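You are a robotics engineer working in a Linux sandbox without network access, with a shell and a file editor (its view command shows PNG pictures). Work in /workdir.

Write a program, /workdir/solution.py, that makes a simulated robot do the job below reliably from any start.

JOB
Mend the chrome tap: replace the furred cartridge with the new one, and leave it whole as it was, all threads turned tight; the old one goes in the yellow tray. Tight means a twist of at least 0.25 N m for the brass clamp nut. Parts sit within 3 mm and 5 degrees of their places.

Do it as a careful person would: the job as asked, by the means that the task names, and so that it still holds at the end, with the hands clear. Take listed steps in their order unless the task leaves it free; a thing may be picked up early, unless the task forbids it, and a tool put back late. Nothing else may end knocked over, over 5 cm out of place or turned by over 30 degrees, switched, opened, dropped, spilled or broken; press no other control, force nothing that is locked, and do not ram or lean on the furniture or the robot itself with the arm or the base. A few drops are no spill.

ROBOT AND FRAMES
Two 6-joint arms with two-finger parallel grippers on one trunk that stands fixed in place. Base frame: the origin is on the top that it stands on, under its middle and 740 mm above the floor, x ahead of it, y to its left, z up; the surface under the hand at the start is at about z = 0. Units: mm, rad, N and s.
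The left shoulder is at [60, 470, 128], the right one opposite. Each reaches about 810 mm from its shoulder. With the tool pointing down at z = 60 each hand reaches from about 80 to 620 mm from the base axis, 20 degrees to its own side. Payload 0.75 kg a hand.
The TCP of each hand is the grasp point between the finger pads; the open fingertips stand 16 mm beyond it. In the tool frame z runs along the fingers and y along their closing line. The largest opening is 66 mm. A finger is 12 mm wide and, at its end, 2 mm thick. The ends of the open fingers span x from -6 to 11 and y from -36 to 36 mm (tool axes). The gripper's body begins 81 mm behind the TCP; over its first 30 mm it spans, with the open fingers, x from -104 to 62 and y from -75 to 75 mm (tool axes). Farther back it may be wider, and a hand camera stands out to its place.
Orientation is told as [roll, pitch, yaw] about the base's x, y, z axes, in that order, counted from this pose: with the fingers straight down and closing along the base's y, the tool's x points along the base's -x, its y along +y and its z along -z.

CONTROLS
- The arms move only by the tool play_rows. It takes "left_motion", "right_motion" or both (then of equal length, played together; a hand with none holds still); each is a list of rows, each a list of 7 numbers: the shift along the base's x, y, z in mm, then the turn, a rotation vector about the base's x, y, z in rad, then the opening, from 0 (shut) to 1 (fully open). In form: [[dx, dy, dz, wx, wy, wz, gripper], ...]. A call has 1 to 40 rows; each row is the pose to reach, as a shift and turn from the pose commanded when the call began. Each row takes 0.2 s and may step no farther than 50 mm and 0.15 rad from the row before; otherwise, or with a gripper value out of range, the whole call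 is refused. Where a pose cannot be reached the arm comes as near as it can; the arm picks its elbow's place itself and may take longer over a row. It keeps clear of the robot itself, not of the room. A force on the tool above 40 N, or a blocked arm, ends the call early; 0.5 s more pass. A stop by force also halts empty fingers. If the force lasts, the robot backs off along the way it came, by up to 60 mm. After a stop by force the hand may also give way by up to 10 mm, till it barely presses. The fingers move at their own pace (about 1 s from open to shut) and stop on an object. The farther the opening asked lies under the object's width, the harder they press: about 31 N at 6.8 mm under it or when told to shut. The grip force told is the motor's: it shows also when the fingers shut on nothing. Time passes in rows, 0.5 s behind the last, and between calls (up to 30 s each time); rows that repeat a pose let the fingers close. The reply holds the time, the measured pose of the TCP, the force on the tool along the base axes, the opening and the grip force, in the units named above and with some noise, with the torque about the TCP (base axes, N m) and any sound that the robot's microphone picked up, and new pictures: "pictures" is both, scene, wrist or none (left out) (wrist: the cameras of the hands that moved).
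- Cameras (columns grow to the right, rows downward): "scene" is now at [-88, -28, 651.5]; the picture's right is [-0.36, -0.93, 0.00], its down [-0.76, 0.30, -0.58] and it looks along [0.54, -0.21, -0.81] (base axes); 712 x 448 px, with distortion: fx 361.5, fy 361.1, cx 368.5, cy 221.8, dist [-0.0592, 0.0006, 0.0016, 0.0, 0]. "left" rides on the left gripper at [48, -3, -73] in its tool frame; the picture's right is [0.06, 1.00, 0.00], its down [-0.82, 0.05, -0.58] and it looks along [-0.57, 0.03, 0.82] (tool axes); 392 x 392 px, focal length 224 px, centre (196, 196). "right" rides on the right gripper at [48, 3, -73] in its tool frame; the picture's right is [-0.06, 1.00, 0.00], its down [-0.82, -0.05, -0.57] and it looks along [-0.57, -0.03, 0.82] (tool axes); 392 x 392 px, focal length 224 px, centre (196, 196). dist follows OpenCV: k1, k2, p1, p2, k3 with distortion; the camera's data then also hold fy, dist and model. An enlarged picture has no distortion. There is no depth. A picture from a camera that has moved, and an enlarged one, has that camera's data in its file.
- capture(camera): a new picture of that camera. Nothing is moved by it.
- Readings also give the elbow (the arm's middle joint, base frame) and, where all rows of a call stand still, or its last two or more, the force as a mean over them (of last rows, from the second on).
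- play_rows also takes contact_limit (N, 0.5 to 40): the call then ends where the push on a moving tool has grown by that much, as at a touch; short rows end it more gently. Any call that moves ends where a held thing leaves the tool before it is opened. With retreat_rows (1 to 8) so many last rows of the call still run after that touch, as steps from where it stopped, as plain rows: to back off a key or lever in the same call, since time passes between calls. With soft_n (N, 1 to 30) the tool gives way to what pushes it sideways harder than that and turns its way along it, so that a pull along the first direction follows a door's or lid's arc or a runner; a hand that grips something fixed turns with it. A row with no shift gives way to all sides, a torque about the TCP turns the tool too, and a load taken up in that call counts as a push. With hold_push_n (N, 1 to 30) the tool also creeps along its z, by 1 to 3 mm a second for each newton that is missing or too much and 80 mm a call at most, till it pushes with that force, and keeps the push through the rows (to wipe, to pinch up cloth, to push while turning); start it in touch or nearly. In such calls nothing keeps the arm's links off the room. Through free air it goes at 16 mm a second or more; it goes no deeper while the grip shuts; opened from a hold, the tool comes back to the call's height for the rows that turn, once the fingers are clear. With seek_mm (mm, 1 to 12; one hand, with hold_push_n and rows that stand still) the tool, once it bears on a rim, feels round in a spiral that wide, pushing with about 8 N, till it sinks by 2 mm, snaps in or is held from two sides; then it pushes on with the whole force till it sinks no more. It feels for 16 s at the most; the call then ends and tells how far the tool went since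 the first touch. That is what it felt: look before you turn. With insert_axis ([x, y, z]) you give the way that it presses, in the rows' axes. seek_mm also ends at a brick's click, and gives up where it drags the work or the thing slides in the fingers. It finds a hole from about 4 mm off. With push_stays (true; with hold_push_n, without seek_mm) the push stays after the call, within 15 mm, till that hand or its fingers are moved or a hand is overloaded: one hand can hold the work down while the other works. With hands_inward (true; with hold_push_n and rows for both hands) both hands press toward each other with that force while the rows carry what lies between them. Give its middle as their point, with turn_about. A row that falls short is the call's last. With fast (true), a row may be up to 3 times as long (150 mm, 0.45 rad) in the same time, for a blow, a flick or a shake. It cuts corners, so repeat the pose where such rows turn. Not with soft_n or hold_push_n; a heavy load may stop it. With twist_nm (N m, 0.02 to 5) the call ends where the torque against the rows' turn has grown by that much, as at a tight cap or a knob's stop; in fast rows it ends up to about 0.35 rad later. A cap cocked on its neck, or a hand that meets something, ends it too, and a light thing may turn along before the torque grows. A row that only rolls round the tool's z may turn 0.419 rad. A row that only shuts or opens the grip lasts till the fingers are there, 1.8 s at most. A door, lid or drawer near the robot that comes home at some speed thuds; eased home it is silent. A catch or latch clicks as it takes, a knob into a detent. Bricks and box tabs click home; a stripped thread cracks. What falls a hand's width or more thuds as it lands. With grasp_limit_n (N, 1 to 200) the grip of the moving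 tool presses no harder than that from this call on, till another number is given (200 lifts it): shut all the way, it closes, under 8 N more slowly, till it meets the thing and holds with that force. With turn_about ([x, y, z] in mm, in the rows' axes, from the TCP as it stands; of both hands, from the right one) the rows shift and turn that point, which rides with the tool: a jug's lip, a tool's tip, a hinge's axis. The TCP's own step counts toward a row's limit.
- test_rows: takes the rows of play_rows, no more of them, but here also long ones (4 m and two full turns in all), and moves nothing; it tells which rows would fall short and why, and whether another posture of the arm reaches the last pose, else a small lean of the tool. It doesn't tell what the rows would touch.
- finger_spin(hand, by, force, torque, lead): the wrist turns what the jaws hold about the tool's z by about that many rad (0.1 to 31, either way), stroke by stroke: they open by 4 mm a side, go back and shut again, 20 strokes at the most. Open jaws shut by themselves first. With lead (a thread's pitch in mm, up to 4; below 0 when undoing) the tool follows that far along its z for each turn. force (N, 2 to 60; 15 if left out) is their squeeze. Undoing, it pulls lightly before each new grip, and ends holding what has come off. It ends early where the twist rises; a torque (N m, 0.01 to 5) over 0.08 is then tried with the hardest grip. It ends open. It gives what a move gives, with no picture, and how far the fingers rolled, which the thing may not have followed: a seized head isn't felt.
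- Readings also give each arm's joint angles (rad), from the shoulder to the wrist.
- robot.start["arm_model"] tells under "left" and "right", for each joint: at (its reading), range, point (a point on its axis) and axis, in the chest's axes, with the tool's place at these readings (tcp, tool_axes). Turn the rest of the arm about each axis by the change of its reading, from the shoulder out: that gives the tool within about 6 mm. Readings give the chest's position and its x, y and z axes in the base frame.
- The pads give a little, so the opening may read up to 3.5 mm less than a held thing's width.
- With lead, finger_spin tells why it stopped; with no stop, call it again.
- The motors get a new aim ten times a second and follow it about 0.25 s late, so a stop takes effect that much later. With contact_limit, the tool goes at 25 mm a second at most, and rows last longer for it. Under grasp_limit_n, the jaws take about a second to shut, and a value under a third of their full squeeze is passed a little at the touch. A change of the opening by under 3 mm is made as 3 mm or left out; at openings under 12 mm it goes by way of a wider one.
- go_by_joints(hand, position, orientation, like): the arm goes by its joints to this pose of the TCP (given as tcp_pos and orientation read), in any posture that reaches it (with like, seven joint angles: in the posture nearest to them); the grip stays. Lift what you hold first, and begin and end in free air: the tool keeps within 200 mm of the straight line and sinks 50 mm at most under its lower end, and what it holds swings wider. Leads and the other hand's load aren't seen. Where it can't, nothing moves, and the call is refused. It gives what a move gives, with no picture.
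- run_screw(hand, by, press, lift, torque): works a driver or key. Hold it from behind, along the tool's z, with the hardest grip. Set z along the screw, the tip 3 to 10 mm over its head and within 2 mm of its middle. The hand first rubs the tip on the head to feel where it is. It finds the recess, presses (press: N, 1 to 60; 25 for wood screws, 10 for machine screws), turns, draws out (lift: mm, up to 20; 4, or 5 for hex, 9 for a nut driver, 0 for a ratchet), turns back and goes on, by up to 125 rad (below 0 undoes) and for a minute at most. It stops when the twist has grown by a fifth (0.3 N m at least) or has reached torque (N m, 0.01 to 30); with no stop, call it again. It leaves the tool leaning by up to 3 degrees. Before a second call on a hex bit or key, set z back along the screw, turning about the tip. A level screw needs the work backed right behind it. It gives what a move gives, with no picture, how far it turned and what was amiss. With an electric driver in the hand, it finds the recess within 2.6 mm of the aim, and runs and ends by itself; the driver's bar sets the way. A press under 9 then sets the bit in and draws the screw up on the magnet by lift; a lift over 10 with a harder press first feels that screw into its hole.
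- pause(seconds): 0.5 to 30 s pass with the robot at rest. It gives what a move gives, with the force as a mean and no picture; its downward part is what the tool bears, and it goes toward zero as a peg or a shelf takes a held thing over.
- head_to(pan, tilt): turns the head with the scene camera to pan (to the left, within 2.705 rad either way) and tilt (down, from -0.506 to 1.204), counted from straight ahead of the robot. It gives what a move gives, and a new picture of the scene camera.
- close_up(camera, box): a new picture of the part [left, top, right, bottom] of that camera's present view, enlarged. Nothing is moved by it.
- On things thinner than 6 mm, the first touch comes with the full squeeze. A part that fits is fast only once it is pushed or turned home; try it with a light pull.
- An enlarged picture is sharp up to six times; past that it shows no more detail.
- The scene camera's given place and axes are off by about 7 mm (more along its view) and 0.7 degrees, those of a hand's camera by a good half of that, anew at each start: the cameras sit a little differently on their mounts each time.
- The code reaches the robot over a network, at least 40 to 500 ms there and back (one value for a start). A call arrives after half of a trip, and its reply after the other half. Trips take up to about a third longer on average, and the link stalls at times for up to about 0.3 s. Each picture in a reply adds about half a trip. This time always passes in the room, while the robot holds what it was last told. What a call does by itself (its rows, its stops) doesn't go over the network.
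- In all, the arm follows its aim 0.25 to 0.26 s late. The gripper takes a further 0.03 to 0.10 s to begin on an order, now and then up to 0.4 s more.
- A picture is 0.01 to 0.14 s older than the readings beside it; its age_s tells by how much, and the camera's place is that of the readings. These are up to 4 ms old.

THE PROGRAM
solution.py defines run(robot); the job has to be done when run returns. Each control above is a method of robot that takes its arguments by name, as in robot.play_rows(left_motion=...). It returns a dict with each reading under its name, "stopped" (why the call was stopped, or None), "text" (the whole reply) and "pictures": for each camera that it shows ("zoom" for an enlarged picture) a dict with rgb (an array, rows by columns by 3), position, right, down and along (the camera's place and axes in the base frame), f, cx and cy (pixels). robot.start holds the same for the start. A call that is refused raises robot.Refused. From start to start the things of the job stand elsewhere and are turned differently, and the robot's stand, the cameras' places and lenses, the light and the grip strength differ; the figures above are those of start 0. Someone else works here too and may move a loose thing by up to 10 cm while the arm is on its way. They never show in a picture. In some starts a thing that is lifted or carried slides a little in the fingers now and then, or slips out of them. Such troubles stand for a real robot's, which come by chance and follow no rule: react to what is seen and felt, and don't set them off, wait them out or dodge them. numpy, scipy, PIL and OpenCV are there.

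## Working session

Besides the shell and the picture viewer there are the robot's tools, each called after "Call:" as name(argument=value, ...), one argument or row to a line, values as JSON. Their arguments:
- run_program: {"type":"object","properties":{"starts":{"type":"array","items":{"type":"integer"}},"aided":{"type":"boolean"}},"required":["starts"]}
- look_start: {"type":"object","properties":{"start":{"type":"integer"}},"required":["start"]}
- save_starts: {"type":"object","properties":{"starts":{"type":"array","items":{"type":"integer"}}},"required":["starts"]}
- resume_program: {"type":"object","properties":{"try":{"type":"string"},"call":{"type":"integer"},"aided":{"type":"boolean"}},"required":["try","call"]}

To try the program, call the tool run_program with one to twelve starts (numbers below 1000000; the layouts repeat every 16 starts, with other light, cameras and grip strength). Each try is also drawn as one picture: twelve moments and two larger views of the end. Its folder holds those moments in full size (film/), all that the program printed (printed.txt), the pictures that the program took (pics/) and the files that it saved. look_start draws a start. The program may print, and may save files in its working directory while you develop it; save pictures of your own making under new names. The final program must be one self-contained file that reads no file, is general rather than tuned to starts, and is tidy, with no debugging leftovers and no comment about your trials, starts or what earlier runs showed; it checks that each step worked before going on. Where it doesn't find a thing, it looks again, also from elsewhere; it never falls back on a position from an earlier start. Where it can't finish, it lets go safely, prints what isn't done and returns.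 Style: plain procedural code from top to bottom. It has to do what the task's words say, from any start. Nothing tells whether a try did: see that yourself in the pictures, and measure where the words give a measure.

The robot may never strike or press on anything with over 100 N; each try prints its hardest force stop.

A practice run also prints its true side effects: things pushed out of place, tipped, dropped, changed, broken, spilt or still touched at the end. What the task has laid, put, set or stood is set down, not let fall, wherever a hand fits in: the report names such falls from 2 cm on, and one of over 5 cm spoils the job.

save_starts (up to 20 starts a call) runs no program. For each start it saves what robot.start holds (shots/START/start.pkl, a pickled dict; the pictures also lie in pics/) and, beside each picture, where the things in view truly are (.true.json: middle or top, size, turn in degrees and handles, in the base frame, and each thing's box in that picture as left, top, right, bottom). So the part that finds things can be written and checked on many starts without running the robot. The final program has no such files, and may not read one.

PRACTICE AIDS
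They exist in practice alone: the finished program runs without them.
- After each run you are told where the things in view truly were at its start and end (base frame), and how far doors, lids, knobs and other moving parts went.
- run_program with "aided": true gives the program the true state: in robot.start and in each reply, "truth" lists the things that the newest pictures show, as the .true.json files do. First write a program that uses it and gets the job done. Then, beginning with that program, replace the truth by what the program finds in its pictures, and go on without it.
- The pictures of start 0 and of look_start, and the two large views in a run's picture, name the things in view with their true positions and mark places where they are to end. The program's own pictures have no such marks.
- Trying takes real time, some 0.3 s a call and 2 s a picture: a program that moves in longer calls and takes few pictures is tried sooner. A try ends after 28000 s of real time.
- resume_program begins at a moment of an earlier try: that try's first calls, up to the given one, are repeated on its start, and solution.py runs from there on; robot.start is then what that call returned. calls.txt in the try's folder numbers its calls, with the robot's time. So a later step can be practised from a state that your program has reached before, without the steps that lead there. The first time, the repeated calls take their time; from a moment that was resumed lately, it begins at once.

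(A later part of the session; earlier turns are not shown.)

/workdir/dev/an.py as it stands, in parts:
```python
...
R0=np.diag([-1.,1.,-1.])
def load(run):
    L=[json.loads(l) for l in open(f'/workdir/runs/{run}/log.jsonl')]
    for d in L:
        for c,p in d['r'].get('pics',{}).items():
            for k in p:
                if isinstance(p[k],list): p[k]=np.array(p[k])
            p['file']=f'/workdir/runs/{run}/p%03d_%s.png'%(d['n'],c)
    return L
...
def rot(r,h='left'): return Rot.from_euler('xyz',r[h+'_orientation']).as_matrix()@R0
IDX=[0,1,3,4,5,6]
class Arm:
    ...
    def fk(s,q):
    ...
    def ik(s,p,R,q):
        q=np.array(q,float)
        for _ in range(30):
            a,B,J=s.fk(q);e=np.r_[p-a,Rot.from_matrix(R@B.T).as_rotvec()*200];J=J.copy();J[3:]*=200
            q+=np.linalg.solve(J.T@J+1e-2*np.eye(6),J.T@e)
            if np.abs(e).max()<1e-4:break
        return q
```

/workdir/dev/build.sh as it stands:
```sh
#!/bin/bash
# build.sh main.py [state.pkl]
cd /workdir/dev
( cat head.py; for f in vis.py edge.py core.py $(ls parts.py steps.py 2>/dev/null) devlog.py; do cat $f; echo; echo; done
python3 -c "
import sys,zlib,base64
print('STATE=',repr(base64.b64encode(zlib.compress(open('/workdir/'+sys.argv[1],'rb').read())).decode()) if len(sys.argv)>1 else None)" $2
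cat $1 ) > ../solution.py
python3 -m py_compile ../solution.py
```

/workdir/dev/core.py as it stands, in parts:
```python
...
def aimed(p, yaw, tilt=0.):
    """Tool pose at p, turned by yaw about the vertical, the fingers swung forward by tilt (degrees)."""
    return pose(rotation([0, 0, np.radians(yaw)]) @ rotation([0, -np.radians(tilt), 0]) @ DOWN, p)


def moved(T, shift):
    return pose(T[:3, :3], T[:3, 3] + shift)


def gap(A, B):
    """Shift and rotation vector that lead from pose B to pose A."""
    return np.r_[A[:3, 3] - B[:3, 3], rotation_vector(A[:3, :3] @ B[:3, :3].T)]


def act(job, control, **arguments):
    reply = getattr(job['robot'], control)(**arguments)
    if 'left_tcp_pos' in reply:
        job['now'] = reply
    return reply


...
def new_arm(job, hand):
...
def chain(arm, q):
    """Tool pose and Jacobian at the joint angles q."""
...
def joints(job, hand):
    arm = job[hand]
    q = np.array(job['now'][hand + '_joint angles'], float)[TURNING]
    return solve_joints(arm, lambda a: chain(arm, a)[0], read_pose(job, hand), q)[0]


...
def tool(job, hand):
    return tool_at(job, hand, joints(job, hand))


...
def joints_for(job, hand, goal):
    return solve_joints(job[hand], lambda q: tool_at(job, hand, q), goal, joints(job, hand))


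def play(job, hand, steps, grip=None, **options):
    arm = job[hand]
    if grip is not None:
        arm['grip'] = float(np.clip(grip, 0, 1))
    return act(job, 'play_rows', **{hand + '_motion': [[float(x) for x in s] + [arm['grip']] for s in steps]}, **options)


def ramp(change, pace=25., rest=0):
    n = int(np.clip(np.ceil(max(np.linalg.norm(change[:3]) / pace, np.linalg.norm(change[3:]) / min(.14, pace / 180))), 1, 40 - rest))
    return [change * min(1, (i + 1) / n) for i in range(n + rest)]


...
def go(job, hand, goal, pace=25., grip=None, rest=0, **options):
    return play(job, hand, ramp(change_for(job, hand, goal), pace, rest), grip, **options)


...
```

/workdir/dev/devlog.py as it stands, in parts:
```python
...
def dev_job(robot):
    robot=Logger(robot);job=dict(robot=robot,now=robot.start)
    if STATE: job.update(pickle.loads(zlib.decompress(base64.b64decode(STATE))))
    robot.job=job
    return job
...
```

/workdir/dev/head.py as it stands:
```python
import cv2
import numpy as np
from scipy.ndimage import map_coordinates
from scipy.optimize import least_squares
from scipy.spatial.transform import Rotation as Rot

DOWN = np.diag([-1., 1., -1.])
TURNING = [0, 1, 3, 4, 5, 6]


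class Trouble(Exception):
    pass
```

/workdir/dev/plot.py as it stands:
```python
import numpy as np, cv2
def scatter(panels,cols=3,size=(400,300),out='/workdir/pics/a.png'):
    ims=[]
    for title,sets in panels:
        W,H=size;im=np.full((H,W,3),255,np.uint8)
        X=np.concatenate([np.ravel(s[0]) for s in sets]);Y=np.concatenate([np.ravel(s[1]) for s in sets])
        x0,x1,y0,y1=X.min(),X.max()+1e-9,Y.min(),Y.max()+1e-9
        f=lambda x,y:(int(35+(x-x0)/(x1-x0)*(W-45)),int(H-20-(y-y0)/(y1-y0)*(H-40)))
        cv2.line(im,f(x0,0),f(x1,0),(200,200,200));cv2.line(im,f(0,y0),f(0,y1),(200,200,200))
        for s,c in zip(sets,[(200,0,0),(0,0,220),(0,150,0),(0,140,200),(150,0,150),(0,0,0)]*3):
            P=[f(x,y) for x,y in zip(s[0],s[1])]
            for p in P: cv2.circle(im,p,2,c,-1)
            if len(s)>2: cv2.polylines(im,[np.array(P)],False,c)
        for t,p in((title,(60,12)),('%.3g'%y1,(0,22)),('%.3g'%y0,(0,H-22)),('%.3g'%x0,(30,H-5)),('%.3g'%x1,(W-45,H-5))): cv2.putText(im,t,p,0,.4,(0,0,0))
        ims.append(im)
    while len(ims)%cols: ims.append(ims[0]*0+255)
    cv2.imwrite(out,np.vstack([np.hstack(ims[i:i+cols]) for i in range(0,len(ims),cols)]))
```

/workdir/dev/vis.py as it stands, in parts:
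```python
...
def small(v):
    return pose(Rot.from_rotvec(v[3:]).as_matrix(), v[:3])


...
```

View /workdir/pics/a.png

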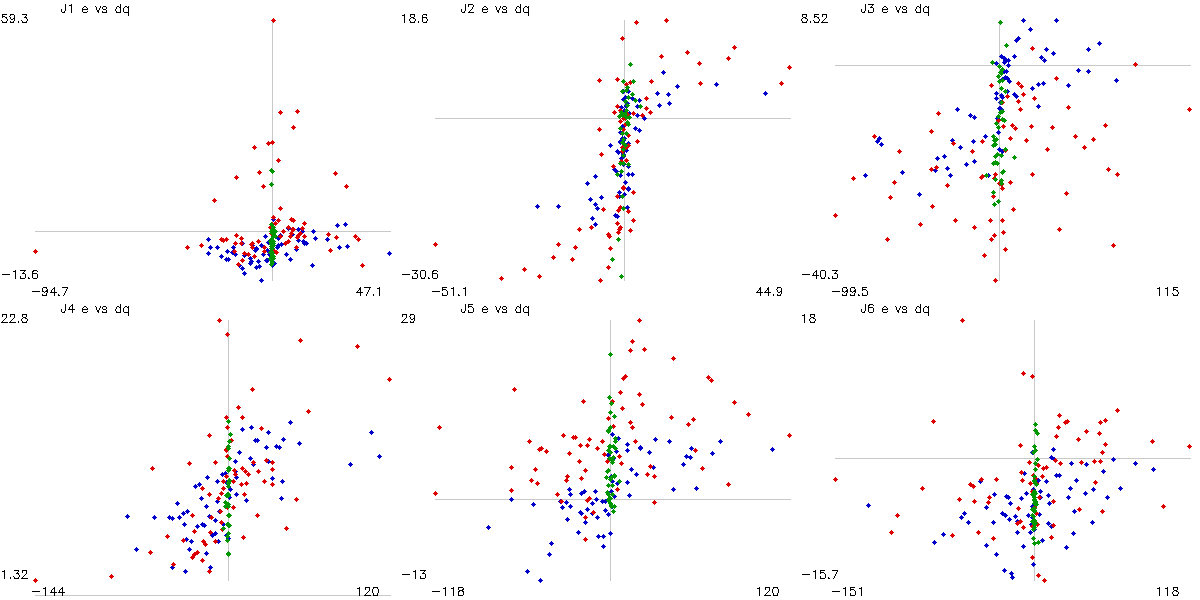

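```bash
cd /workdir/dev; cat > t8.py <<'E'
from an import *
from plot import scatter
import pickle
L=load('008_start2');st=L[0]['r'];A=Arm(st)
P,Q,C,F=pickle.load(open('/tmp/fr.pkl','rb'));E=C-Q
k=np.arange(len(P));m=(k>2)&(k<92)
X=[]
for q,f in zip(Q/1000,F):
    p,R,J=A.fk(q);w=p-R[:,2]*199.7
    Jw=J[:3]+np.cross(J[3:].T,w-p).T
    X.append([Jw.T@f[:3]/1000,(J[:3]-Jw).T@f[:3]/1000,J[3:].T@f[3:],np.ones(6)])
X=np.array(X);pan=[]
for j in range(6):
    c=np.linalg.lstsq(X[m,:,j],E[m,j],rcond=1e-3)[0];r=E[m,j]-X[m,:,j]@c
    print(j,c,r.std().round(2),E[m,j].std().round(2))
    pan.append((f'J{j+1}',[(X[m,:,j]@c,E[m,j])]))
for i in range(3,40): print(i,'P' if P[i] else ' ','dc',(C[i]-C[i-1]).round(0),'dq',(Q[i]-Q[i-1]).round(1),'e',(E[i]-E[m].mean(0)).round(0))
E
python3 t8.py
```

```text
0 [-6.192  9.674  9.02  -4.576] 2.86 3.26
1 [-5.305  0.028 -4.681 -3.035] 2.92 7.36
2 [-8.357  1.225 -7.075 -6.568] 4.17 8.09
3 [ -0.024   1.508 -32.86    9.045] 2.06 3.12
4 [ -0.004  -0.721 -16.23    1.697] 3.19 5.17
5 [ -0.047  -0.032 -41.421  -5.942] 3.63 3.78
3 P dc [-0.  0. -0. -0.  0. -0.] dq [ 0.4  1.4  0.1 -0.1  5.5  0.3] e [ 1.  5.  7. -5.  1.  3.]
4 P dc [ 0. -0.  0. -0.  0. -0.] dq [-0.3  1.2  1.  -0.1 -0.3 -0.3] e [ 1.  4.  6. -5.  1.  3.]
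5   dc [-6.  4.  6. 11. -3.  9.] dq [-0.1  0.7  3.5  6.2  1.2  9.1] e [-5.  7.  8. -0. -3.  3.]
6   dc [-13.  -7. -23.  25.  -1. -17.] dq [-12.9  -0.4  -8.5  20.3  -1.9  -8.7] e [-5.  1. -6.  4. -2. -5.]
7   dc [-17.  -8.   6. -26.  76.  62.] dq [-18.2   1.3  -2.  -16.3  68.1  52. ] e [-3. -8.  2. -5.  6.  5.]
8   dc [ -0.  -7.   1.  -3. -30. -21.] dq [  0.9  -1.7   2.1  -6.5 -20.5 -13.2] e [ -4. -13.   1.  -1.  -4.  -3.]
9   dc [35. -6. -5. 43. -7. -2.] dq [30.  -9.  -1.2 37.9 -9.5 -2.6] e [  1. -10.  -3.   4.  -2.  -2.]
10 P dc [ 0.  0. -0. -0.  0.  0.] dq [ 0.1 -0.5 -0.3  0.9 -0.1 -2. ] e [  1. -10.  -3.   3.  -2.  -0.]
11   dc [-11. -25.  11. -11. -66. -42.] dq [ -5.  -23.3   4.   -8.6 -66.2 -36.8] e [ -5. -12.   5.   1.  -2.  -5.]
12   dc [  2. -11.  -6.  -5.  11. -28.] dq [ -4.2  -8.4  -2.   -0.2   3.6 -31. ] e [  1. -14.   1.  -4.   6.  -2.]
13   dc [  6.  26.   6. -17.  12.   9.] dq [  3.5   4.1   2.  -20.2  10.8   4.6] e [ 4.  9.  4. -0.  7.  2.]
14   dc [ 10.   1.  18.  -2. -25.   4.] dq [ 10.7   0.3  20.   -4.4 -17.5   4.6] e [ 2.  9.  3.  2. -1.  1.]
15   dc [ -2.  17. -47. -45.  18. -10.] dq [ -0.3  14.5 -31.4 -41.7  11.3  -9.9] e [  1.  11. -12.  -2.   6.   1.]
16 P dc [ 0.  0. -0. -0.  0.  0.] dq [ 0.1  0.7 -2.2 -1.9 -0.6  0.4] e [  1.  10. -10.  -0.   7.   1.]
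17 P dc [-0.  0. -0.  0.  0. -0.] dq [-0.1  1.3 -3.   0.   1.8 -0.2] e [ 1.  9. -7. -0.  5.  1.]
18   dc [  5.  27. -88.  32.  76.  -5.] dq [  2.6  24.9 -80.9  29.5  73.7  -6.1] e [  3.  11. -14.   3.   7.   2.]
19   dc [ -8.  -3.  49.  13. -31.  -0.] dq [ -2.1   0.8  27.3  10.5 -19.5  -0.7] e [-3.  8.  8.  5. -4.  2.]
20   dc [ -2. -10.  42.   3. -48.  -9.] dq [ -3.5  -0.2  34.8   5.5 -41.4  -3.6] e [ -2.  -2.  15.   3. -11.  -3.]
21   dc [ 18.  12. -16.  -2.  22.  37.] dq [10.5  5.5  0.7  0.8 12.3 28.2] e [ 5.  5. -1. -0. -1.  6.]
22   dc [  19.    1.   10.  -17.   59. -131.] dq [  22.1   -0.7    5.   -16.1   57.4 -126.1] e [ 2.  7.  5. -1. -0.  0.]
23 P dc [ 0.  0. -0.  0.  0.  0.] dq [-0.2  0.6 -0.4  0.8  1.  -1.3] e [ 3.  7.  5. -2. -1.  1.]
24   dc [-15.  -7.  -2.   9. -35.  65.] dq [-11.    0.8   1.3   5.1 -33.6  60.1] e [-2. -1.  1.  2. -2.  6.]
25   dc [-10.   3.  37.  10. -32.  -0.] dq [ -8.8   1.1  28.7   8.  -29.    2.7] e [-3.  0. 10.  3. -5.  3.]
26   dc [ 30.  -7. -30.   4.  -9.  64.] dq [ 27.1  -2.  -17.2   5.9  -4.9  65.3] e [ 0. -5. -2.  1. -9.  2.]
27   dc [-16.  -2. -33.  25. -60.  44.] dq [-15.6   1.3 -28.3  21.6 -55.8  44.6] e [  0.  -8.  -7.   4. -14.   2.]
28   dc [ -3.  -9.  -2.  -7.  52. -23.] dq [ -1.1  -9.9  -0.   -1.7  30.2 -19.4] e [-2. -7. -9. -1.  8. -2.]
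29 P dc [ 0.  0. -0. -0.  0.  0.] dq [ 0.3 -1.7  1.1 -1.  -1.4  0.5] e [ -2.  -6. -10.  -0.   9.  -2.]
30 P dc [ 0.  0. -0. -0.  0.  0.] dq [-0.8 -0.7 -2.1  0.   2.8 -0.8] e [-1. -5. -8. -0.  6. -1.]
31   dc [-22.   8.   7. -21.  -2.   7.] dq [-25.5  -0.5   0.1 -18.    4.1  -1.6] e [ 3.  4. -1. -3.  1.  7.]
32   dc [ -9.   4.  14. -36.  -7. -45.] dq [ -6.2   0.7   5.8 -32.2  -1.6 -41. ] e [ 0.  7.  7. -6. -4.  3.]
33   dc [  3. -37. -50. 100.   6.   8.] dq [  2.4 -17.6 -33.1  90.7   0.8  10.8] e [  1. -12. -10.   2.   0.   0.]
34   dc [  4.  10.  33. -23.   9.  -4.] dq [  3.8  -0.6  23.8 -21.7   1.   -1.7] e [ 1. -1. -1.  1.  9. -1.]
35   dc [  8.   2.   1. -36.  -5.  42.] dq [  9.6  -0.2   1.6 -33.   -1.6  38.8] e [-0.  1. -1. -3.  5.  2.]
36 P dc [-0.  0.  0. -0. -0. -0.] dq [-0.2 -0.2  0.6  0.  -0.4 -0.2] e [ 0.  1. -2. -3.  6.  2.]
37   dc [-27.  10. -64.  -4.  41. -17.] dq [-25.4   1.3 -48.4  -3.8  39.  -13. ] e [ -1.  10. -17.  -3.   8.  -2.]
38   dc [-11.  10.  89.  38. 107.  12.] dq [ -4.2  12.2  60.9  29.9 108.2  12.5] e [-9.  8. 11.  5.  6. -3.]
39   dc [  9.  -2.  11. -16. -55.  -4.] dq [ -1.6   3.1  10.3  -7.2 -39.4  -5.1] e [ 2.  3. 12. -4. -9. -1.]
```

```bash
cd /workdir/dev
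cat > e6.py <<'E'
GIVE=np.array([5,5.3,8.3,30,16,30])/1000
BAND=np.array([2.5,11,11,3.5,4,3])/1000
def lag(job,hand,q):
    T,J=chain(job[hand],q);Jw=J[:3]+np.cross(J[3:].T,-199.7*T[:3,2]).T
    now=job['now']
    return -GIVE*(Jw.T@now[hand+'_contact_force']/1000+J[3:].T@now[hand+'_wrist_torque'])
def run(robot):
    job=dev_job(robot)
    for hand in ('left', 'right'): job[hand] = new_arm(job, hand)
    job['base']=np.eye(4);arm=job['left']
    go(job,'right',aimed([210,-380,280],45),40)
    go(job,'left',aimed([200,100,240],-60),40)
    C=aimed([200,-53,170],-60);go(job,'left',C);go(job,'left',C)
    def step(goal,mode):
        q=joints(job,'left');g=joints_for(job,'left',goal)[0];d=g-q;J=chain(arm,q)[1]
        if mode=='A': dc=d
        else:
            k={'B':.7,'C':1.,'D':0,'E':.85}[mode]
            dc=d+k*BAND*np.clip(d/.0012,-1,1)-lag(job,'left',q)*np.array([0,1,1,.5,.5,0] if mode=='E' else 1)
        rows=ramp(gap(chain(arm,q+dc)[0],chain(arm,q)[0]),3,2)
        if mode=='D':
            rows=rows[:-2]+[gap(chain(arm,q+dc+BAND*a)[0],chain(arm,q)[0]) for a in (2.4,-2.1,1.8,-1.6,1.4,-1.2,1,-.8,.5,0,0)]
        play(job,'left',rows)
        return gap(tool(job,'left'),goal)
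    for mode in 'ABCDE':
        rng=np.random.default_rng(1);E=[]
        for i in range(8):
            goal=C@small(rng.normal(size=6)*[3,3,3,.01,.01,.01])
            E.append([step(goal,mode) for _ in range(5)])
        E=np.array(E)
        print(mode,'xy',np.sqrt((E[...,:2]**2).sum(2).mean(0)).round(2),'z',np.sqrt((E[...,2]**2).mean(0)).round(2),'deg',np.degrees(np.sqrt((E[...,3:]**2).sum(2).mean(0))).round(2))
    for mode in 'ABCE':
        for st in (3,8):
            for _ in range(4): step(moved(C,[0,0,12]),'B')
            E=np.array([step(moved(C,[0,0,z]),mode) for z in np.arange(12-st,-13,-st)])
            print(mode,st,'descent xy',np.hypot(E[:,0],E[:,1]).round(1),'z',E[:,2].round(1))
E
./build.sh e6.py
```

```text
(no output)
```

Call:
run_program(
  starts=[2],
)

```text
start 2: the program ran to its end; ended at 483 s after 280 calls; force stops 0; side effects: none; picture: runs/009_start2/film.png
truly, at the start (base frame, mm): new cartridge middle [485.0, -90.0, 49.0], turned -7.0 degrees; chrome shroud middle [390.0, 40.0, 120.0], turned -90.0 degrees; chrome tap lever middle [357.0, 40.0, 152.0], turned -90.0 degrees; yellow tray top [250.0, -175.0, 13.0], turned -90.0 degrees; yellow tray middle [250.0, -175.0, 24.0], turned -90.0 degrees; mixer tap body middle [344.0, 40.0, 62.0], turned -90.0 degrees; green work shorts middle [111.0, 795.0, 33.0], its own corners (two of the hem, then the upper outer ends) [[59.0, 803.0, 1.0], [64.0, 686.0, 1.0], [172.0, 672.0, 3.0], [199.0, 821.0, 3.0]], the middle of its top edge [127.0, 716.0, 1.0], 18% lying open; plumbing job board middle [350.0, 40.0, 14.0], turned -90.0 degrees; tap leaflet middle [620.0, 40.0, 133.0], turned -90.0 degrees
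truly, at the end (base frame, mm): new cartridge middle [485.0, -90.0, 49.0], turned -7.0 degrees; chrome shroud middle [390.0, 40.0, 120.0], turned -90.0 degrees; chrome tap lever middle [357.0, 40.0, 152.0], turned -90.0 degrees; yellow tray top [250.0, -175.0, 13.0], turned -90.0 degrees; yellow tray middle [250.0, -175.0, 24.0], turned -90.0 degrees; plumbing job board middle [350.0, 40.0, 14.0], turned -90.0 degrees; mixer tap body middle [344.0, 40.0, 62.0], turned -90.0 degrees; tap leaflet middle [620.0, 40.0, 133.0], turned -90.0 degrees
A xy [1.95 1.   1.07 0.97 1.04] z [7.62 3.39 2.05 4.05 4.41] deg [0.73 0.48 0.28 0.41 0.55]
B xy [1.9  1.93 1.87 2.04 1.43] z [4.03 2.7  4.76 5.1  3.57] deg [0.67 0.41 0.56 0.74 0.56]
C xy [2.07 2.19 2.03 1.65 1.96] z [2.67 3.22 4.17 4.95 5.74] deg [0.49 0.53 0.44 0.75 0.53]
D xy [1.92 2.04 0.95 2.47 2.  ] z [3.13 6.33 2.88 4.75 4.44] deg [0.48 0.82 0.52 0.63 0.66]
E xy [1.56 1.54 1.62 1.33 1.35] z [2.79 4.97 5.81 4.4  3.86] deg [0.38 0.61 0.69 0.41 0.6 ]
A 3 descent xy [1.1 1.5 0.6 0.4 1.9 1.  0.8 1. ] z [-0.8  1.2 -1.1  1.9  2.1 -2.5 -1.6  0.3]
A 8 descent xy [1.3 1.7 1.6] z [-4.9  4.1 -2.6]
B 3 descent xy [3.  1.2 0.7 1.  1.8 2.5 0.5 1.8] z [-10.3  -2.6  -3.8  -6.7  -5.   -5.8  -3.4  -3.3]
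B 8 descent xy [0.6 0.6 3.8] z [-5.  -4.6 -7.6]
C 3 descent xy [3.2 1.7 2.  3.  2.5 1.1 1.8 1.9] z [-8.3  2.7 -3.1 -6.1  0.6  2.  -7.  -4.2]
C 8 descent xy [1.4 2.6 1.9] z [-6.5 -8.2 -5.3]
E 3 descent xy [0.4 2.3 2.2 1.8 0.7 1.9 1.4 0.9] z [ -9.2  -7.6  -6.  -10.   -2.4  -5.9   1.7   2.9]
E 8 descent xy [1.7 2.9 2.2] z [-5.2 -8.  -0. ]
```

```bash
cd /workdir/dev; cat > t9.py <<'E'
from an import *
import sys
L=load(sys.argv[1]);st=L[0]['r'];A=Arm(st)
pc=np.array(st['left_tcp_pos']);Rc=R0.copy();old=None
GIVE=np.array([5,5.3,8.3,30,16,30])
for d in L[1:]:
    r=d['r']
    if 'left_motion' in d['kw']:
        row=np.array(d['kw']['left_motion'][-1]);pc=pc+row[:3];Rc=Rot.from_rotvec(row[3:6]).as_matrix()@Rc
    qr=np.array(r['left_joint angles'])[IDX];q=A.ik(np.array(r['left_tcp_pos']),rot(r),qr)
    qc=A.ik(pc,Rc,q);p,R,J=A.fk(q);Jw=J[:3]+np.cross(J[3:].T,-199.7*R[:,2]).T
    lag=-GIVE*(Jw.T@r['left_contact_force']/1000+J[3:].T@r['left_wrist_torque'])
    if old and int(sys.argv[2])<=d['n']<int(sys.argv[3]):
        s=[0,1,2,4];f=lambda a:' '.join('%4d'%round(x) for x in a[s])
        print('%3d'%d['n'],len(d['kw'].get('left_motion',[])),'dc',f((qc-old[0])*1000),'|dq',f((q-old[1])*1000),'|e',f((qc-q)*1000),'|lag',f(lag),'|',row[:3].round(1),(p-old[2]).round(1),'%.2f'%q[2])
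    old=(qc,q,p)
E
python3 t9.py 009_start2 4 40
```

```text
  4 1 dc   -1   -9   13  -11 |dq    1   12  -25    9 |e    3  -18   18  -27 |lag    3    9   -2    5 | [-0.3 -0.2  1. ] [ 0.2 -2.   0.8] 0.57
  5 4 dc   -2  -15   31   -7 |dq   -1    2   23  -11 |e    2  -35   26  -23 |lag    0  -12   -2    0 | [ 1.1  3.9 -0.8] [ 0.8  1.  -7.7] 0.59
  6 5 dc   -1  -16    7    5 |dq    0    0    0   13 |e    1  -52   33  -30 |lag    2  -12   -6    4 | [0.3 2.9 6.9] [-0.6  2.4 -0. ] 0.59
  7 5 dc   -1  -16    6   -7 |dq   -1  -27   23  -18 |e    1  -41   16  -19 |lag   -2  -15    1   -5 | [0.9 0.5 6.9] [0.3 0.7 7.8] 0.62
  8 3 dc    0    8  -12    9 |dq    0    0    0    0 |e    1  -33    5  -11 |lag   -1  -19   -3   -5 | [ 0.6 -0.2 -0.9] [0.1 0.1 0.2] 0.62
  9 3 dc    0    9  -12    8 |dq    1   -3  -15   11 |e    0  -21    8  -14 |lag   -1    4   -4    5 | [ 0.5 -0.3 -1.1] [1.1 0.6 6.1] 0.60
 10 5 dc   -6   13    2  -15 |dq   -7   12  -15   -4 |e    1  -21   24  -25 |lag   -1    8    2    1 | [ 0.1 -3.5 -7.3] [ 0.8 -3.2 -2.4] 0.59
 11 4 dc    2    1   14  -10 |dq    0    2   32  -23 |e    3  -22    6  -12 |lag   -2   -6    3   -5 | [-0.7 -0.3 -4.9] [  0.   -0.4 -10.4] 0.62
 12 4 dc    1    0  -19   14 |dq    0    2  -37   28 |e    4  -24   25  -26 |lag    1    9   -1    5 | [-0.7  0.1  5.5] [-0.1  0.4  9.7] 0.58
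 13 4 dc    1   -3   19  -14 |dq    0   -3   22  -19 |e    4  -23   22  -21 |lag    1    0    5   -4 | [-0.6 -0.3 -4.2] [ 0.1 -0.7 -4.7] 0.60
 14 3 dc    1    0   -2    4 |dq    0    1   -1    2 |e    5  -24   22  -20 |lag    2    2    0    5 | [-0.7  0.4  0.5] [-0.3  0.2 -0.1] 0.60
 15 4 dc    3   12  -33   21 |dq    4    4  -25   22 |e    4  -16   13  -21 |lag    4   12    0    5 | [-2.  -1.5  3.1] [-2.8  0.2  5. ] 0.58
 16 3 dc   -1    8   -9   -1 |dq    0   14  -19    5 |e    3  -21   22  -27 |lag    1    7   -3    5 | [ 0.8 -1.7 -1.9] [ 0.4 -2.  -2. ] 0.56
 17 3 dc   -1   -5    8   -5 |dq    0    1   -2    1 |e    2  -27   32  -33 |lag   -3    5   -4    5 | [0.4 0.3 0.1] [-0.  -0.1 -0. ] 0.56
 18 3 dc   -1   -5   10   -6 |dq    0    0   -1    0 |e    1  -33   42  -39 |lag    0    3    3   -4 | [0.4 0.4 0.1] [-0.1 -0.1 -0.1] 0.56
 19 3 dc   -1   -6   10   -6 |dq   -1    0   15  -13 |e    0  -38   37  -32 |lag   -2   -4    2   -5 | [0.5 0.5 0.2] [-0.8 -0.8 -4.4] 0.57
 20 4 dc    2   17  -43   36 |dq    1    1  -31   30 |e    1  -22   24  -26 |lag   -1    7   -2    5 | [1.1 1.1 3.2] [1.3 2.5 8.3] 0.54
 21 4 dc    1   17  -14    6 |dq    0   15  -12    4 |e    3  -20   22  -24 |lag    1    8   -2    5 | [-0.2 -1.4 -5.1] [ 0.5 -1.2 -4.6] 0.53
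 22 3 dc    1    3   -3    3 |dq    1   14  -25   19 |e    4  -31   44  -40 |lag    0    3    1   -2 | [-0.7 -0.2 -0.5] [ 0.1  0.1 -0.4] 0.50
 23 3 dc    1  -10   18  -14 |dq    1    4   31  -26 |e    4  -44   31  -28 |lag    1  -14   -2   -6 | [-0.8 -0.3 -0.1] [  0.2  -1.4 -11. ] 0.53
 24 6 dc    0  -12  -15   13 |dq    1   -7  -16   14 |e    3  -49   31  -30 |lag    1   -9   -8    5 | [-1.   1.1 10.9] [-0.8  0.9  8.3] 0.52
 25 5 dc    7   45  -96   34 |dq    3   24 -104   41 |e    7  -28   40  -36 |lag    0   10    3    5 | [-1.5 -7.3  3.1] [-0.7 -5.3 16.5] 0.41
 26 7 dc    4   26   -3    0 |dq    7   28   -4   -2 |e    4  -31   41  -34 |lag   -1    9    3    5 | [ -0.8  -2.  -13.4] [ -2.5  -2.9 -14.4] 0.41
 27 3 dc   -3   -1   -1    3 |dq    1    7  -10    6 |e    0  -39   49  -38 |lag    0   -3   -1   -5 | [1.7 0.9 1. ] [-0.2 -0.1 -0.9] 0.40
 28 3 dc   -4   -7    6   -2 |dq   -1    2  -11    7 |e   -2  -47   66  -47 |lag    0    6    4    4 | [1.9 1.  1.9] [0.5 0.3 2.2] 0.39
 29 3 dc   -3   -7   14   -8 |dq   -1   -1   18  -12 |e   -4  -53   62  -43 |lag    1   -4   -2   -2 | [ 1.4  0.7 -0.3] [ 1.3 -0.1 -4.7] 0.41
 30 8 dc   -8 -132  227 -103 |dq  -10 -138  262 -123 |e   -3  -47   28  -23 |lag   -2  -18   -1   -5 | [-5.2 14.5  5. ] [-3.5 14.1 -0.6] 0.67
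 31 4 dc    2   -9   -2    3 |dq   -1   -6   -1    7 |e    0  -51   27  -28 |lag    0  -19  -14    5 | [-1.7  0.4  5.6] [-1.5  1.1  3.5] 0.67
 32 3 dc    2   -5    1   -5 |dq    1   -6    0   -3 |e    2  -49   29  -30 |lag    0  -15   -3   -4 | [-0.2 -0.7  2.1] [ 1.1 -0.1  3.4] 0.67
 33 3 dc    2    1    2   -2 |dq    2   -1    4   -6 |e    2  -47   27  -26 |lag    0  -19   -1   -5 | [-1.3 -0.6 -1.3] [-0.9 -0.9 -0.6] 0.67
 34 3 dc    0    2   -2    4 |dq    1   -1    0   -1 |e    2  -44   25  -21 |lag    1  -15   -5    1 | [-0.4  0.3 -0.7] [-0.3 -0.1  0.3] 0.67
 35 5 dc    8   39  -61   15 |dq    5   11  -49   11 |e    4  -16   13  -18 |lag    1    5    2   -1 | [ 2.5 -7.2 -2.6] [ 1.3 -4.8  8.5] 0.62
 36 6 dc    2   30  -17    6 |dq    3   36  -27   10 |e    3  -23   23  -23 |lag    1   12   -1    5 | [  1.2  -2.4 -11.1] [  1.2  -3.1 -11.6] 0.60
 37 3 dc   -1   -5    8   -3 |dq    0    3   -5    4 |e    3  -31   36  -30 |lag    2    0    4   -2 | [-0.   0.7  0.5] [-0.   0.  -0.1] 0.59
 38 3 dc    0   -8   13   -7 |dq    0    0    1    0 |e    2  -39   48  -37 |lag    0    2    0    3 | [-0.   0.7  0.6] [ 0.  -0.  -0.1] 0.59
 39 3 dc   -1   -8   12   -6 |dq    1    1   21  -10 |e    1  -47   38  -33 |lag    1  -13    0   -4 | [-0.   0.7  0.7] [ 0.6  1.1 -6.7] 0.61
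```

```bash
cd /workdir/dev; python3 - <<'E'
from an import *
L=load('009_start2');st=L[0]['r'];A=Arm(st);old=None
print(st['left_tcp_pos'],st['left_orientation'],st['left_joint angles'])
for d in L[8:24]:
    r=d['r'];qr=np.array(r['left_joint angles'])[IDX];q=A.ik(np.array(r['left_tcp_pos']),rot(r),qr)
    row=np.array(d['kw']['left_motion'][-1])
    print(d['n'],r['clock'],qr,((q-qr)*1000).round(0),r['left_tcp_pos'],r['left_orientation'],row[:3].round(1),(row[3:6]*1000).round(0))
print(L[22]['r']['text'])
E
```

```text
[259.6, 646.9, 282.2] [-0.012, 0.016, 0.002] [-0.724, -0.279, 0.0, 1.686, -0.002, 1.754, -0.723]
8 13.9 [ 1.309  0.747  0.614 -0.009  1.789  0.251] [ 0. -0.  1.  1. -1. -0.] [201.1, -50.6, 170.1] [0.01, 0.005, -1.056] [ 0.6 -0.2 -0.9] [ 5. -1.  4.]
9 15.1 [ 1.309  0.745  0.595 -0.016  1.801  0.253] [ 1. -1.  5. -1. -2.  0.] [202.2, -50.0, 176.2] [0.016, -0.004, -1.052] [ 0.5 -0.3 -1.1] [ 5. -1.  4.]
10 16.6 [1.304 0.757 0.585 0.003 1.796 0.251] [-1. -1.  0.  1. -1. -0.] [203.0, -53.2, 173.8] [-0.005, -0.005, -1.052] [ 0.1 -3.5 -7.3] [-6. 19. -1.]
11 18.0 [1.302 0.757 0.618 0.003 1.772 0.251] [ 1.  1. -1.  1. -0. -1.] [203.0, -53.6, 163.4] [-0.002, 0.005, -1.053] [-0.7 -0.3 -4.9] [ 6.  1. -1.]
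12 19.4 [1.302 0.756 0.586 0.003 1.796 0.251] [ 1.  4. -6. -0.  4.  0.] [202.9, -53.2, 173.1] [-0.003, -0.002, -1.052] [-0.7  0.1  5.5] [-5. -2.  0.]
13 20.7 [1.304 0.757 0.602 0.003 1.782 0.251] [-1.  0. -0. -0. -1.  0.] [203.0, -53.9, 168.4] [-0.003, -0.002, -1.052] [-0.6 -0.3 -4.2] [ 2.  1. -1.]
14 21.9 [1.304 0.757 0.602 0.005 1.782 0.251] [-0.  1. -1. -2.  1.  2.] [202.7, -53.7, 168.3] [-0.003, 0.0, -1.051] [-0.7  0.4  0.5] [ 2.  1. -1.]
15 23.2 [1.307 0.761 0.578 0.005 1.803 0.267] [ 1.  1. -2.  1.  2. -1.] [199.9, -53.5, 173.3] [-0.005, 0.002, -1.042] [-2.  -1.5  3.1] [-1.  3.  7.]
16 24.4 [1.307 0.775 0.56  0.005 1.808 0.267] [ 1.  1. -3.  1.  2. -1.] [200.3, -55.5, 171.3] [-0.005, 0.002, -1.042] [ 0.8 -1.7 -1.9] [-2.  0. -2.]
17 25.6 [1.307 0.775 0.56  0.005 1.808 0.267] [ 1.  1. -4.  1.  3. -0.] [200.3, -55.6, 171.3] [-0.005, 0.002, -1.042] [0.4 0.3 0.1] [-2.  0. -2.]
18 26.7 [1.307 0.775 0.559 0.005 1.808 0.262] [ 1.  2. -4.  1.  3. -0.] [200.2, -55.7, 171.2] [-0.005, 0.002, -1.047] [0.4 0.4 0.1] [-2.  0. -2.]
19 27.9 [1.307 0.777 0.572 0.01  1.796 0.262] [ 0. -0. -1.  3.  2. -1.] [199.4, -56.5, 166.8] [-0.011, 0.006, -1.049] [0.5 0.5 0.2] [-2.  0.  3.]
20 29.3 [1.307 0.777 0.543 0.002 1.827 0.255] [ 1.  1. -3. -1.  1. -1.] [200.7, -54.0, 175.1] [0.0, 0.004, -1.054] [1.1 1.1 3.2] [13. -8. -8.]
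21 30.6 [1.307 0.792 0.529 0.    1.833 0.253] [ 1.  1. -1.  1. -0.  0.] [201.2, -55.2, 170.5] [0.002, 0.011, -1.054] [-0.2 -1.4 -5.1] [ 9.  2. -3.]
22 31.8 [1.309 0.805 0.506 0.    1.848 0.248] [-1.  2. -3. -1.  3.  0.] [201.3, -55.1, 170.1] [0.006, 0.018, -1.059] [-0.7 -0.2 -0.5] [ 2.  0. -3.]
23 33.0 [ 1.309  0.806  0.543 -0.002  1.82   0.248] [ 0.  4. -8. -0.  5.  1.] [201.5, -56.5, 159.1] [0.009, 0.026, -1.059] [-0.8 -0.3 -0.1] [-6.  0.  2.]
clock: 31.8
left_tcp_pos: [201.3, -55.1, 170.1]
left_orientation: [0.006, 0.018, -1.059]
left_contact_force: [-0.7, 2.9, -0.1]
left_mean force: [-3.54, 13.56, -3.86]
left_wrist_torque: [0.1, 0.05, -0.02]
left_gripper_width: 65.9
left_grasp_force: 0.1
left_joint angles: [1.309, 0.805, 0.0, 0.506, 0.0, 1.848, 0.248]
left_elbow: [126.9, 221.1, 293.0]
right_tcp_pos: [210.1, -380.7, 286.6]
right_orientation: [0.017, 0.004, 0.78]
right_contact_force: [0.9, 0.8, 1.0]
right_mean force: [0.42, 1.02, 0.07]
right_wrist_torque: [-0.01, -0.06, -0.04]
right_gripper_width: 65.9
right_grasp_force: 0.0
right_joint angles: [0.518, -0.579, 0.0, 1.899, 0.017, 1.831, -0.258]
right_elbow: [-38.9, -527.0, 412.1]
left joints allow a turn about the tool's z of: [3.316, -2.793]
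chest position: [0.1, 0.0, 127.8]
chest axes: [[1.0, 0.0, 0.0], [0.0, 1.0, 0.0], [0.0, 0.0, 1.0]]
head pan, tilt: [-0.286, 0.871]
```

```bash
cd /workdir/dev; cat > e7.py <<'E'
GIVE=np.array([5,5.3,8.3,30,16,30])
def lag(job,hand,q,key='_contact_force'):
    T,J=chain(job[hand],q);Jw=J[:3]+np.cross(J[3:].T,-199.7*T[:3,2]).T
    now=job['now']
    return -GIVE*(Jw.T@now[hand+key]/1000+J[3:].T@now[hand+'_wrist_torque'])
def run(robot):
    job=dev_job(robot)
    for hand in ('left', 'right'): job[hand] = new_arm(job, hand)
    job['base']=np.eye(4);arm=job['left']
    for d in ([700,0,0],[0,-900,0],[0,0,300]): print(act(job,'test_rows',left_motion=[d+[0,0,0,1]])['text'][:300])
    go(job,'right',aimed([210,-380,280],45),40)
    go(job,'left',aimed([200,100,240],-60),40)
    C=aimed([200,-53,170],-60);go(job,'left',C)
    def pr(t):
        q=joints(job,'left');r=job['now']
        print(t,'%.1f'%r['clock'],(np.array(r['left_joint angles'])[[0,1,3,5]]*1000).astype(int),lag(job,'left',q)[[0,1,2,4]].round().astype(int),r['left_tcp_pos'][2])
    pr('arrive')
    for i in range(6): act(job,'pause',seconds=.5 if i<3 else 3);pr('pause')
    for i in range(4): play(job,'left',[np.zeros(6)]);pr('zero')
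    for j,s in ((2,1),(2,-1),(1,1),(1,-1)):
        for i in range(9):
            q=joints(job,'left');dq=np.zeros(6);dq[j]=.005*s
            play(job,'left',[gap(chain(arm,q+dq)[0],chain(arm,q)[0])]);pr('J%d %+d'%(j+1,s))
E
./build.sh e7.py
```

```text
(no output)
```

Call:
run_program(
  starts=[2],
)

```text
start 2: the program ran to its end; ended at 53 s after 52 calls; force stops 0; side effects: none; picture: runs/010_start2/film.png
truly, at the start (base frame, mm): new cartridge middle [485.0, -90.0, 49.0], turned -7.0 degrees; chrome shroud middle [390.0, 40.0, 120.0], turned -90.0 degrees; chrome tap lever middle [357.0, 40.0, 152.0], turned -90.0 degrees; yellow tray top [250.0, -175.0, 13.0], turned -90.0 degrees; yellow tray middle [250.0, -175.0, 24.0], turned -90.0 degrees; mixer tap body middle [344.0, 40.0, 62.0], turned -90.0 degrees; green work shorts middle [111.0, 795.0, 33.0], its own corners (two of the hem, then the upper outer ends) [[59.0, 803.0, 1.0], [64.0, 686.0, 1.0], [172.0, 672.0, 3.0], [199.0, 821.0, 3.0]], the middle of its top edge [127.0, 716.0, 1.0], 18% lying open; plumbing job board middle [350.0, 40.0, 14.0], turned -90.0 degrees; tap leaflet middle [620.0, 40.0, 133.0], turned -90.0 degrees
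truly, at the end (base frame, mm): new cartridge middle [485.0, -90.0, 49.0], turned -7.0 degrees; chrome shroud middle [390.0, 40.0, 120.0], turned -90.0 degrees; chrome tap lever middle [357.0, 40.0, 152.0], turned -90.0 degrees; yellow tray top [250.0, -175.0, 13.0], turned -90.0 degrees; yellow tray middle [250.0, -175.0, 24.0], turned -90.0 degrees; plumbing job board middle [350.0, 40.0, 14.0], turned -90.0 degrees; mixer tap body middle [344.0, 40.0, 62.0], turned -90.0 degrees; tap leaflet middle [620.0, 40.0, 133.0], turned -90.0 degrees
e last pose from here)
arrive 7.8 [1311  750  614 1782] [ 0 10 -2  4] 168.7
pause 8.8 [1311  752  607 1784] [ 0  4 -1  0] 169.2
pause 9.9 [1311  752  607 1784] [ 1  3 -1 -1] 169.1
pause 10.9 [1311  752  607 1784] [1 6 2 0] 169.0
pause 14.5 [1312  754  607 1784] [ 0  5  1 -1] 168.7
pause 18.1 [1312  754  607 1784] [ 3  5  2 -1] 168.5
pause 21.6 [1312  756  606 1784] [0 4 1 0] 168.3
zero 22.4 [1312  756  606 1784] [0 4 2 0] 168.2
zero 23.1 [1312  756  606 1784] [0 5 2 0] 168.2
zero 23.9 [1312  756  606 1784] [1 5 2 0] 168.1
zero 24.6 [1312  756  606 1784] [-1  3  1 -1] 168.1
J3 +1 25.5 [1312  756  614 1778] [ 1  0  3 -2] 165.6
J3 +1 26.2 [1312  763  604 1789] [ 1 12  0  5] 165.0
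J3 +1 27.0 [1312  763  604 1789] [ 0  2  2 -4] 165.0
J3 +1 27.8 [1312  770  599 1796] [-2  5  4 -1] 162.9
J3 +1 28.5 [1312  770  613 1789] [ 0 -3  3 -5] 158.4
J3 +1 29.3 [1312  770  613 1796] [ 0  6 -3  4] 158.5
J3 +1 30.1 [1312  771  609 1799] [ 0  5  7 -5] 158.7
J3 +1 30.8 [1312  771  623 1796] [-1  0 -6  4] 154.4
J3 +1 31.6 [1312  773  621 1796] [2 3 0 1] 154.4
J3 -1 32.3 [1312  775  613 1803] [ 1 12 -1  5] 155.9
J3 -1 33.1 [1312  777  611 1796] [ 3  1  6 -5] 155.7
J3 -1 33.9 [1312  775  600 1803] [-3  6 -5  4] 158.9
J3 -1 34.6 [1312  780  585 1812] [-1  9 -2  5] 160.6
J3 -1 35.4 [1312  784  586 1803] [ 0 -3  0 -3] 159.4
J3 -1 36.1 [1312  784  588 1799] [ 0 -7  2 -4] 158.5
J3 -1 37.0 [1312  782  581 1805] [ 0  2 -5  5] 161.1
J3 -1 37.7 [1312  782  579 1803] [ 0  3 -2  4] 161.6
J3 -1 38.5 [1312  782  578 1798] [ 1 -4  0 -2] 161.9
J2 +1 39.4 [1312  782  592 1785] [ 1 -7 -4  0] 158.0
J2 +1 40.1 [1314  782  576 1799] [ 3  6 -2  4] 162.2
J2 +1 40.9 [1314  784  576 1798] [-1  7  3 -5] 162.1
J2 +1 41.6 [1314  789  576 1798] [ 0  9  3 -3] 159.0
J2 +1 42.4 [1314  796  576 1798] [ 2  5 -3  4] 155.1
J2 +1 43.1 [1314  805  572 1799] [ 2  9 -2  4] 151.3
J2 +1 44.0 [1314  805  588 1792] [ 0  4 -4  5] 146.5
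J2 +1 44.9 [1314  806  590 1787] [ 0 -1  2 -5] 145.9
J2 +1 45.6 [1314  810  588 1792] [-1  7 -4  5] 143.8
J2 -1 46.4 [1314  820  559 1810] [ 2  8 -3  5] 146.7
J2 -1 47.1 [1314  822  564 1805] [ 0 -1  2  0] 144.5
J2 -1 47.9 [1314  822  564 1805] [ 0 -5  0 -3] 144.5
J2 -1 48.6 [1314  822  564 1806] [ 1 -9 -7  5] 144.7
J2 -1 49.4 [1314  820  571 1801] [  0 -17  -2  -5] 143.6
J2 -1 50.1 [1314  812  574 1798] [  1 -17  -2  -5] 146.7
J2 -1 50.9 [1314  808  571 1803] [  0 -12 -11   5] 149.9
J2 -1 51.7 [1314  803  576 1796] [  0 -17 -10   4] 151.0
J2 -1 52.6 [1314  801  532 1824] [ 0 -1  0 -2] 164.2
```

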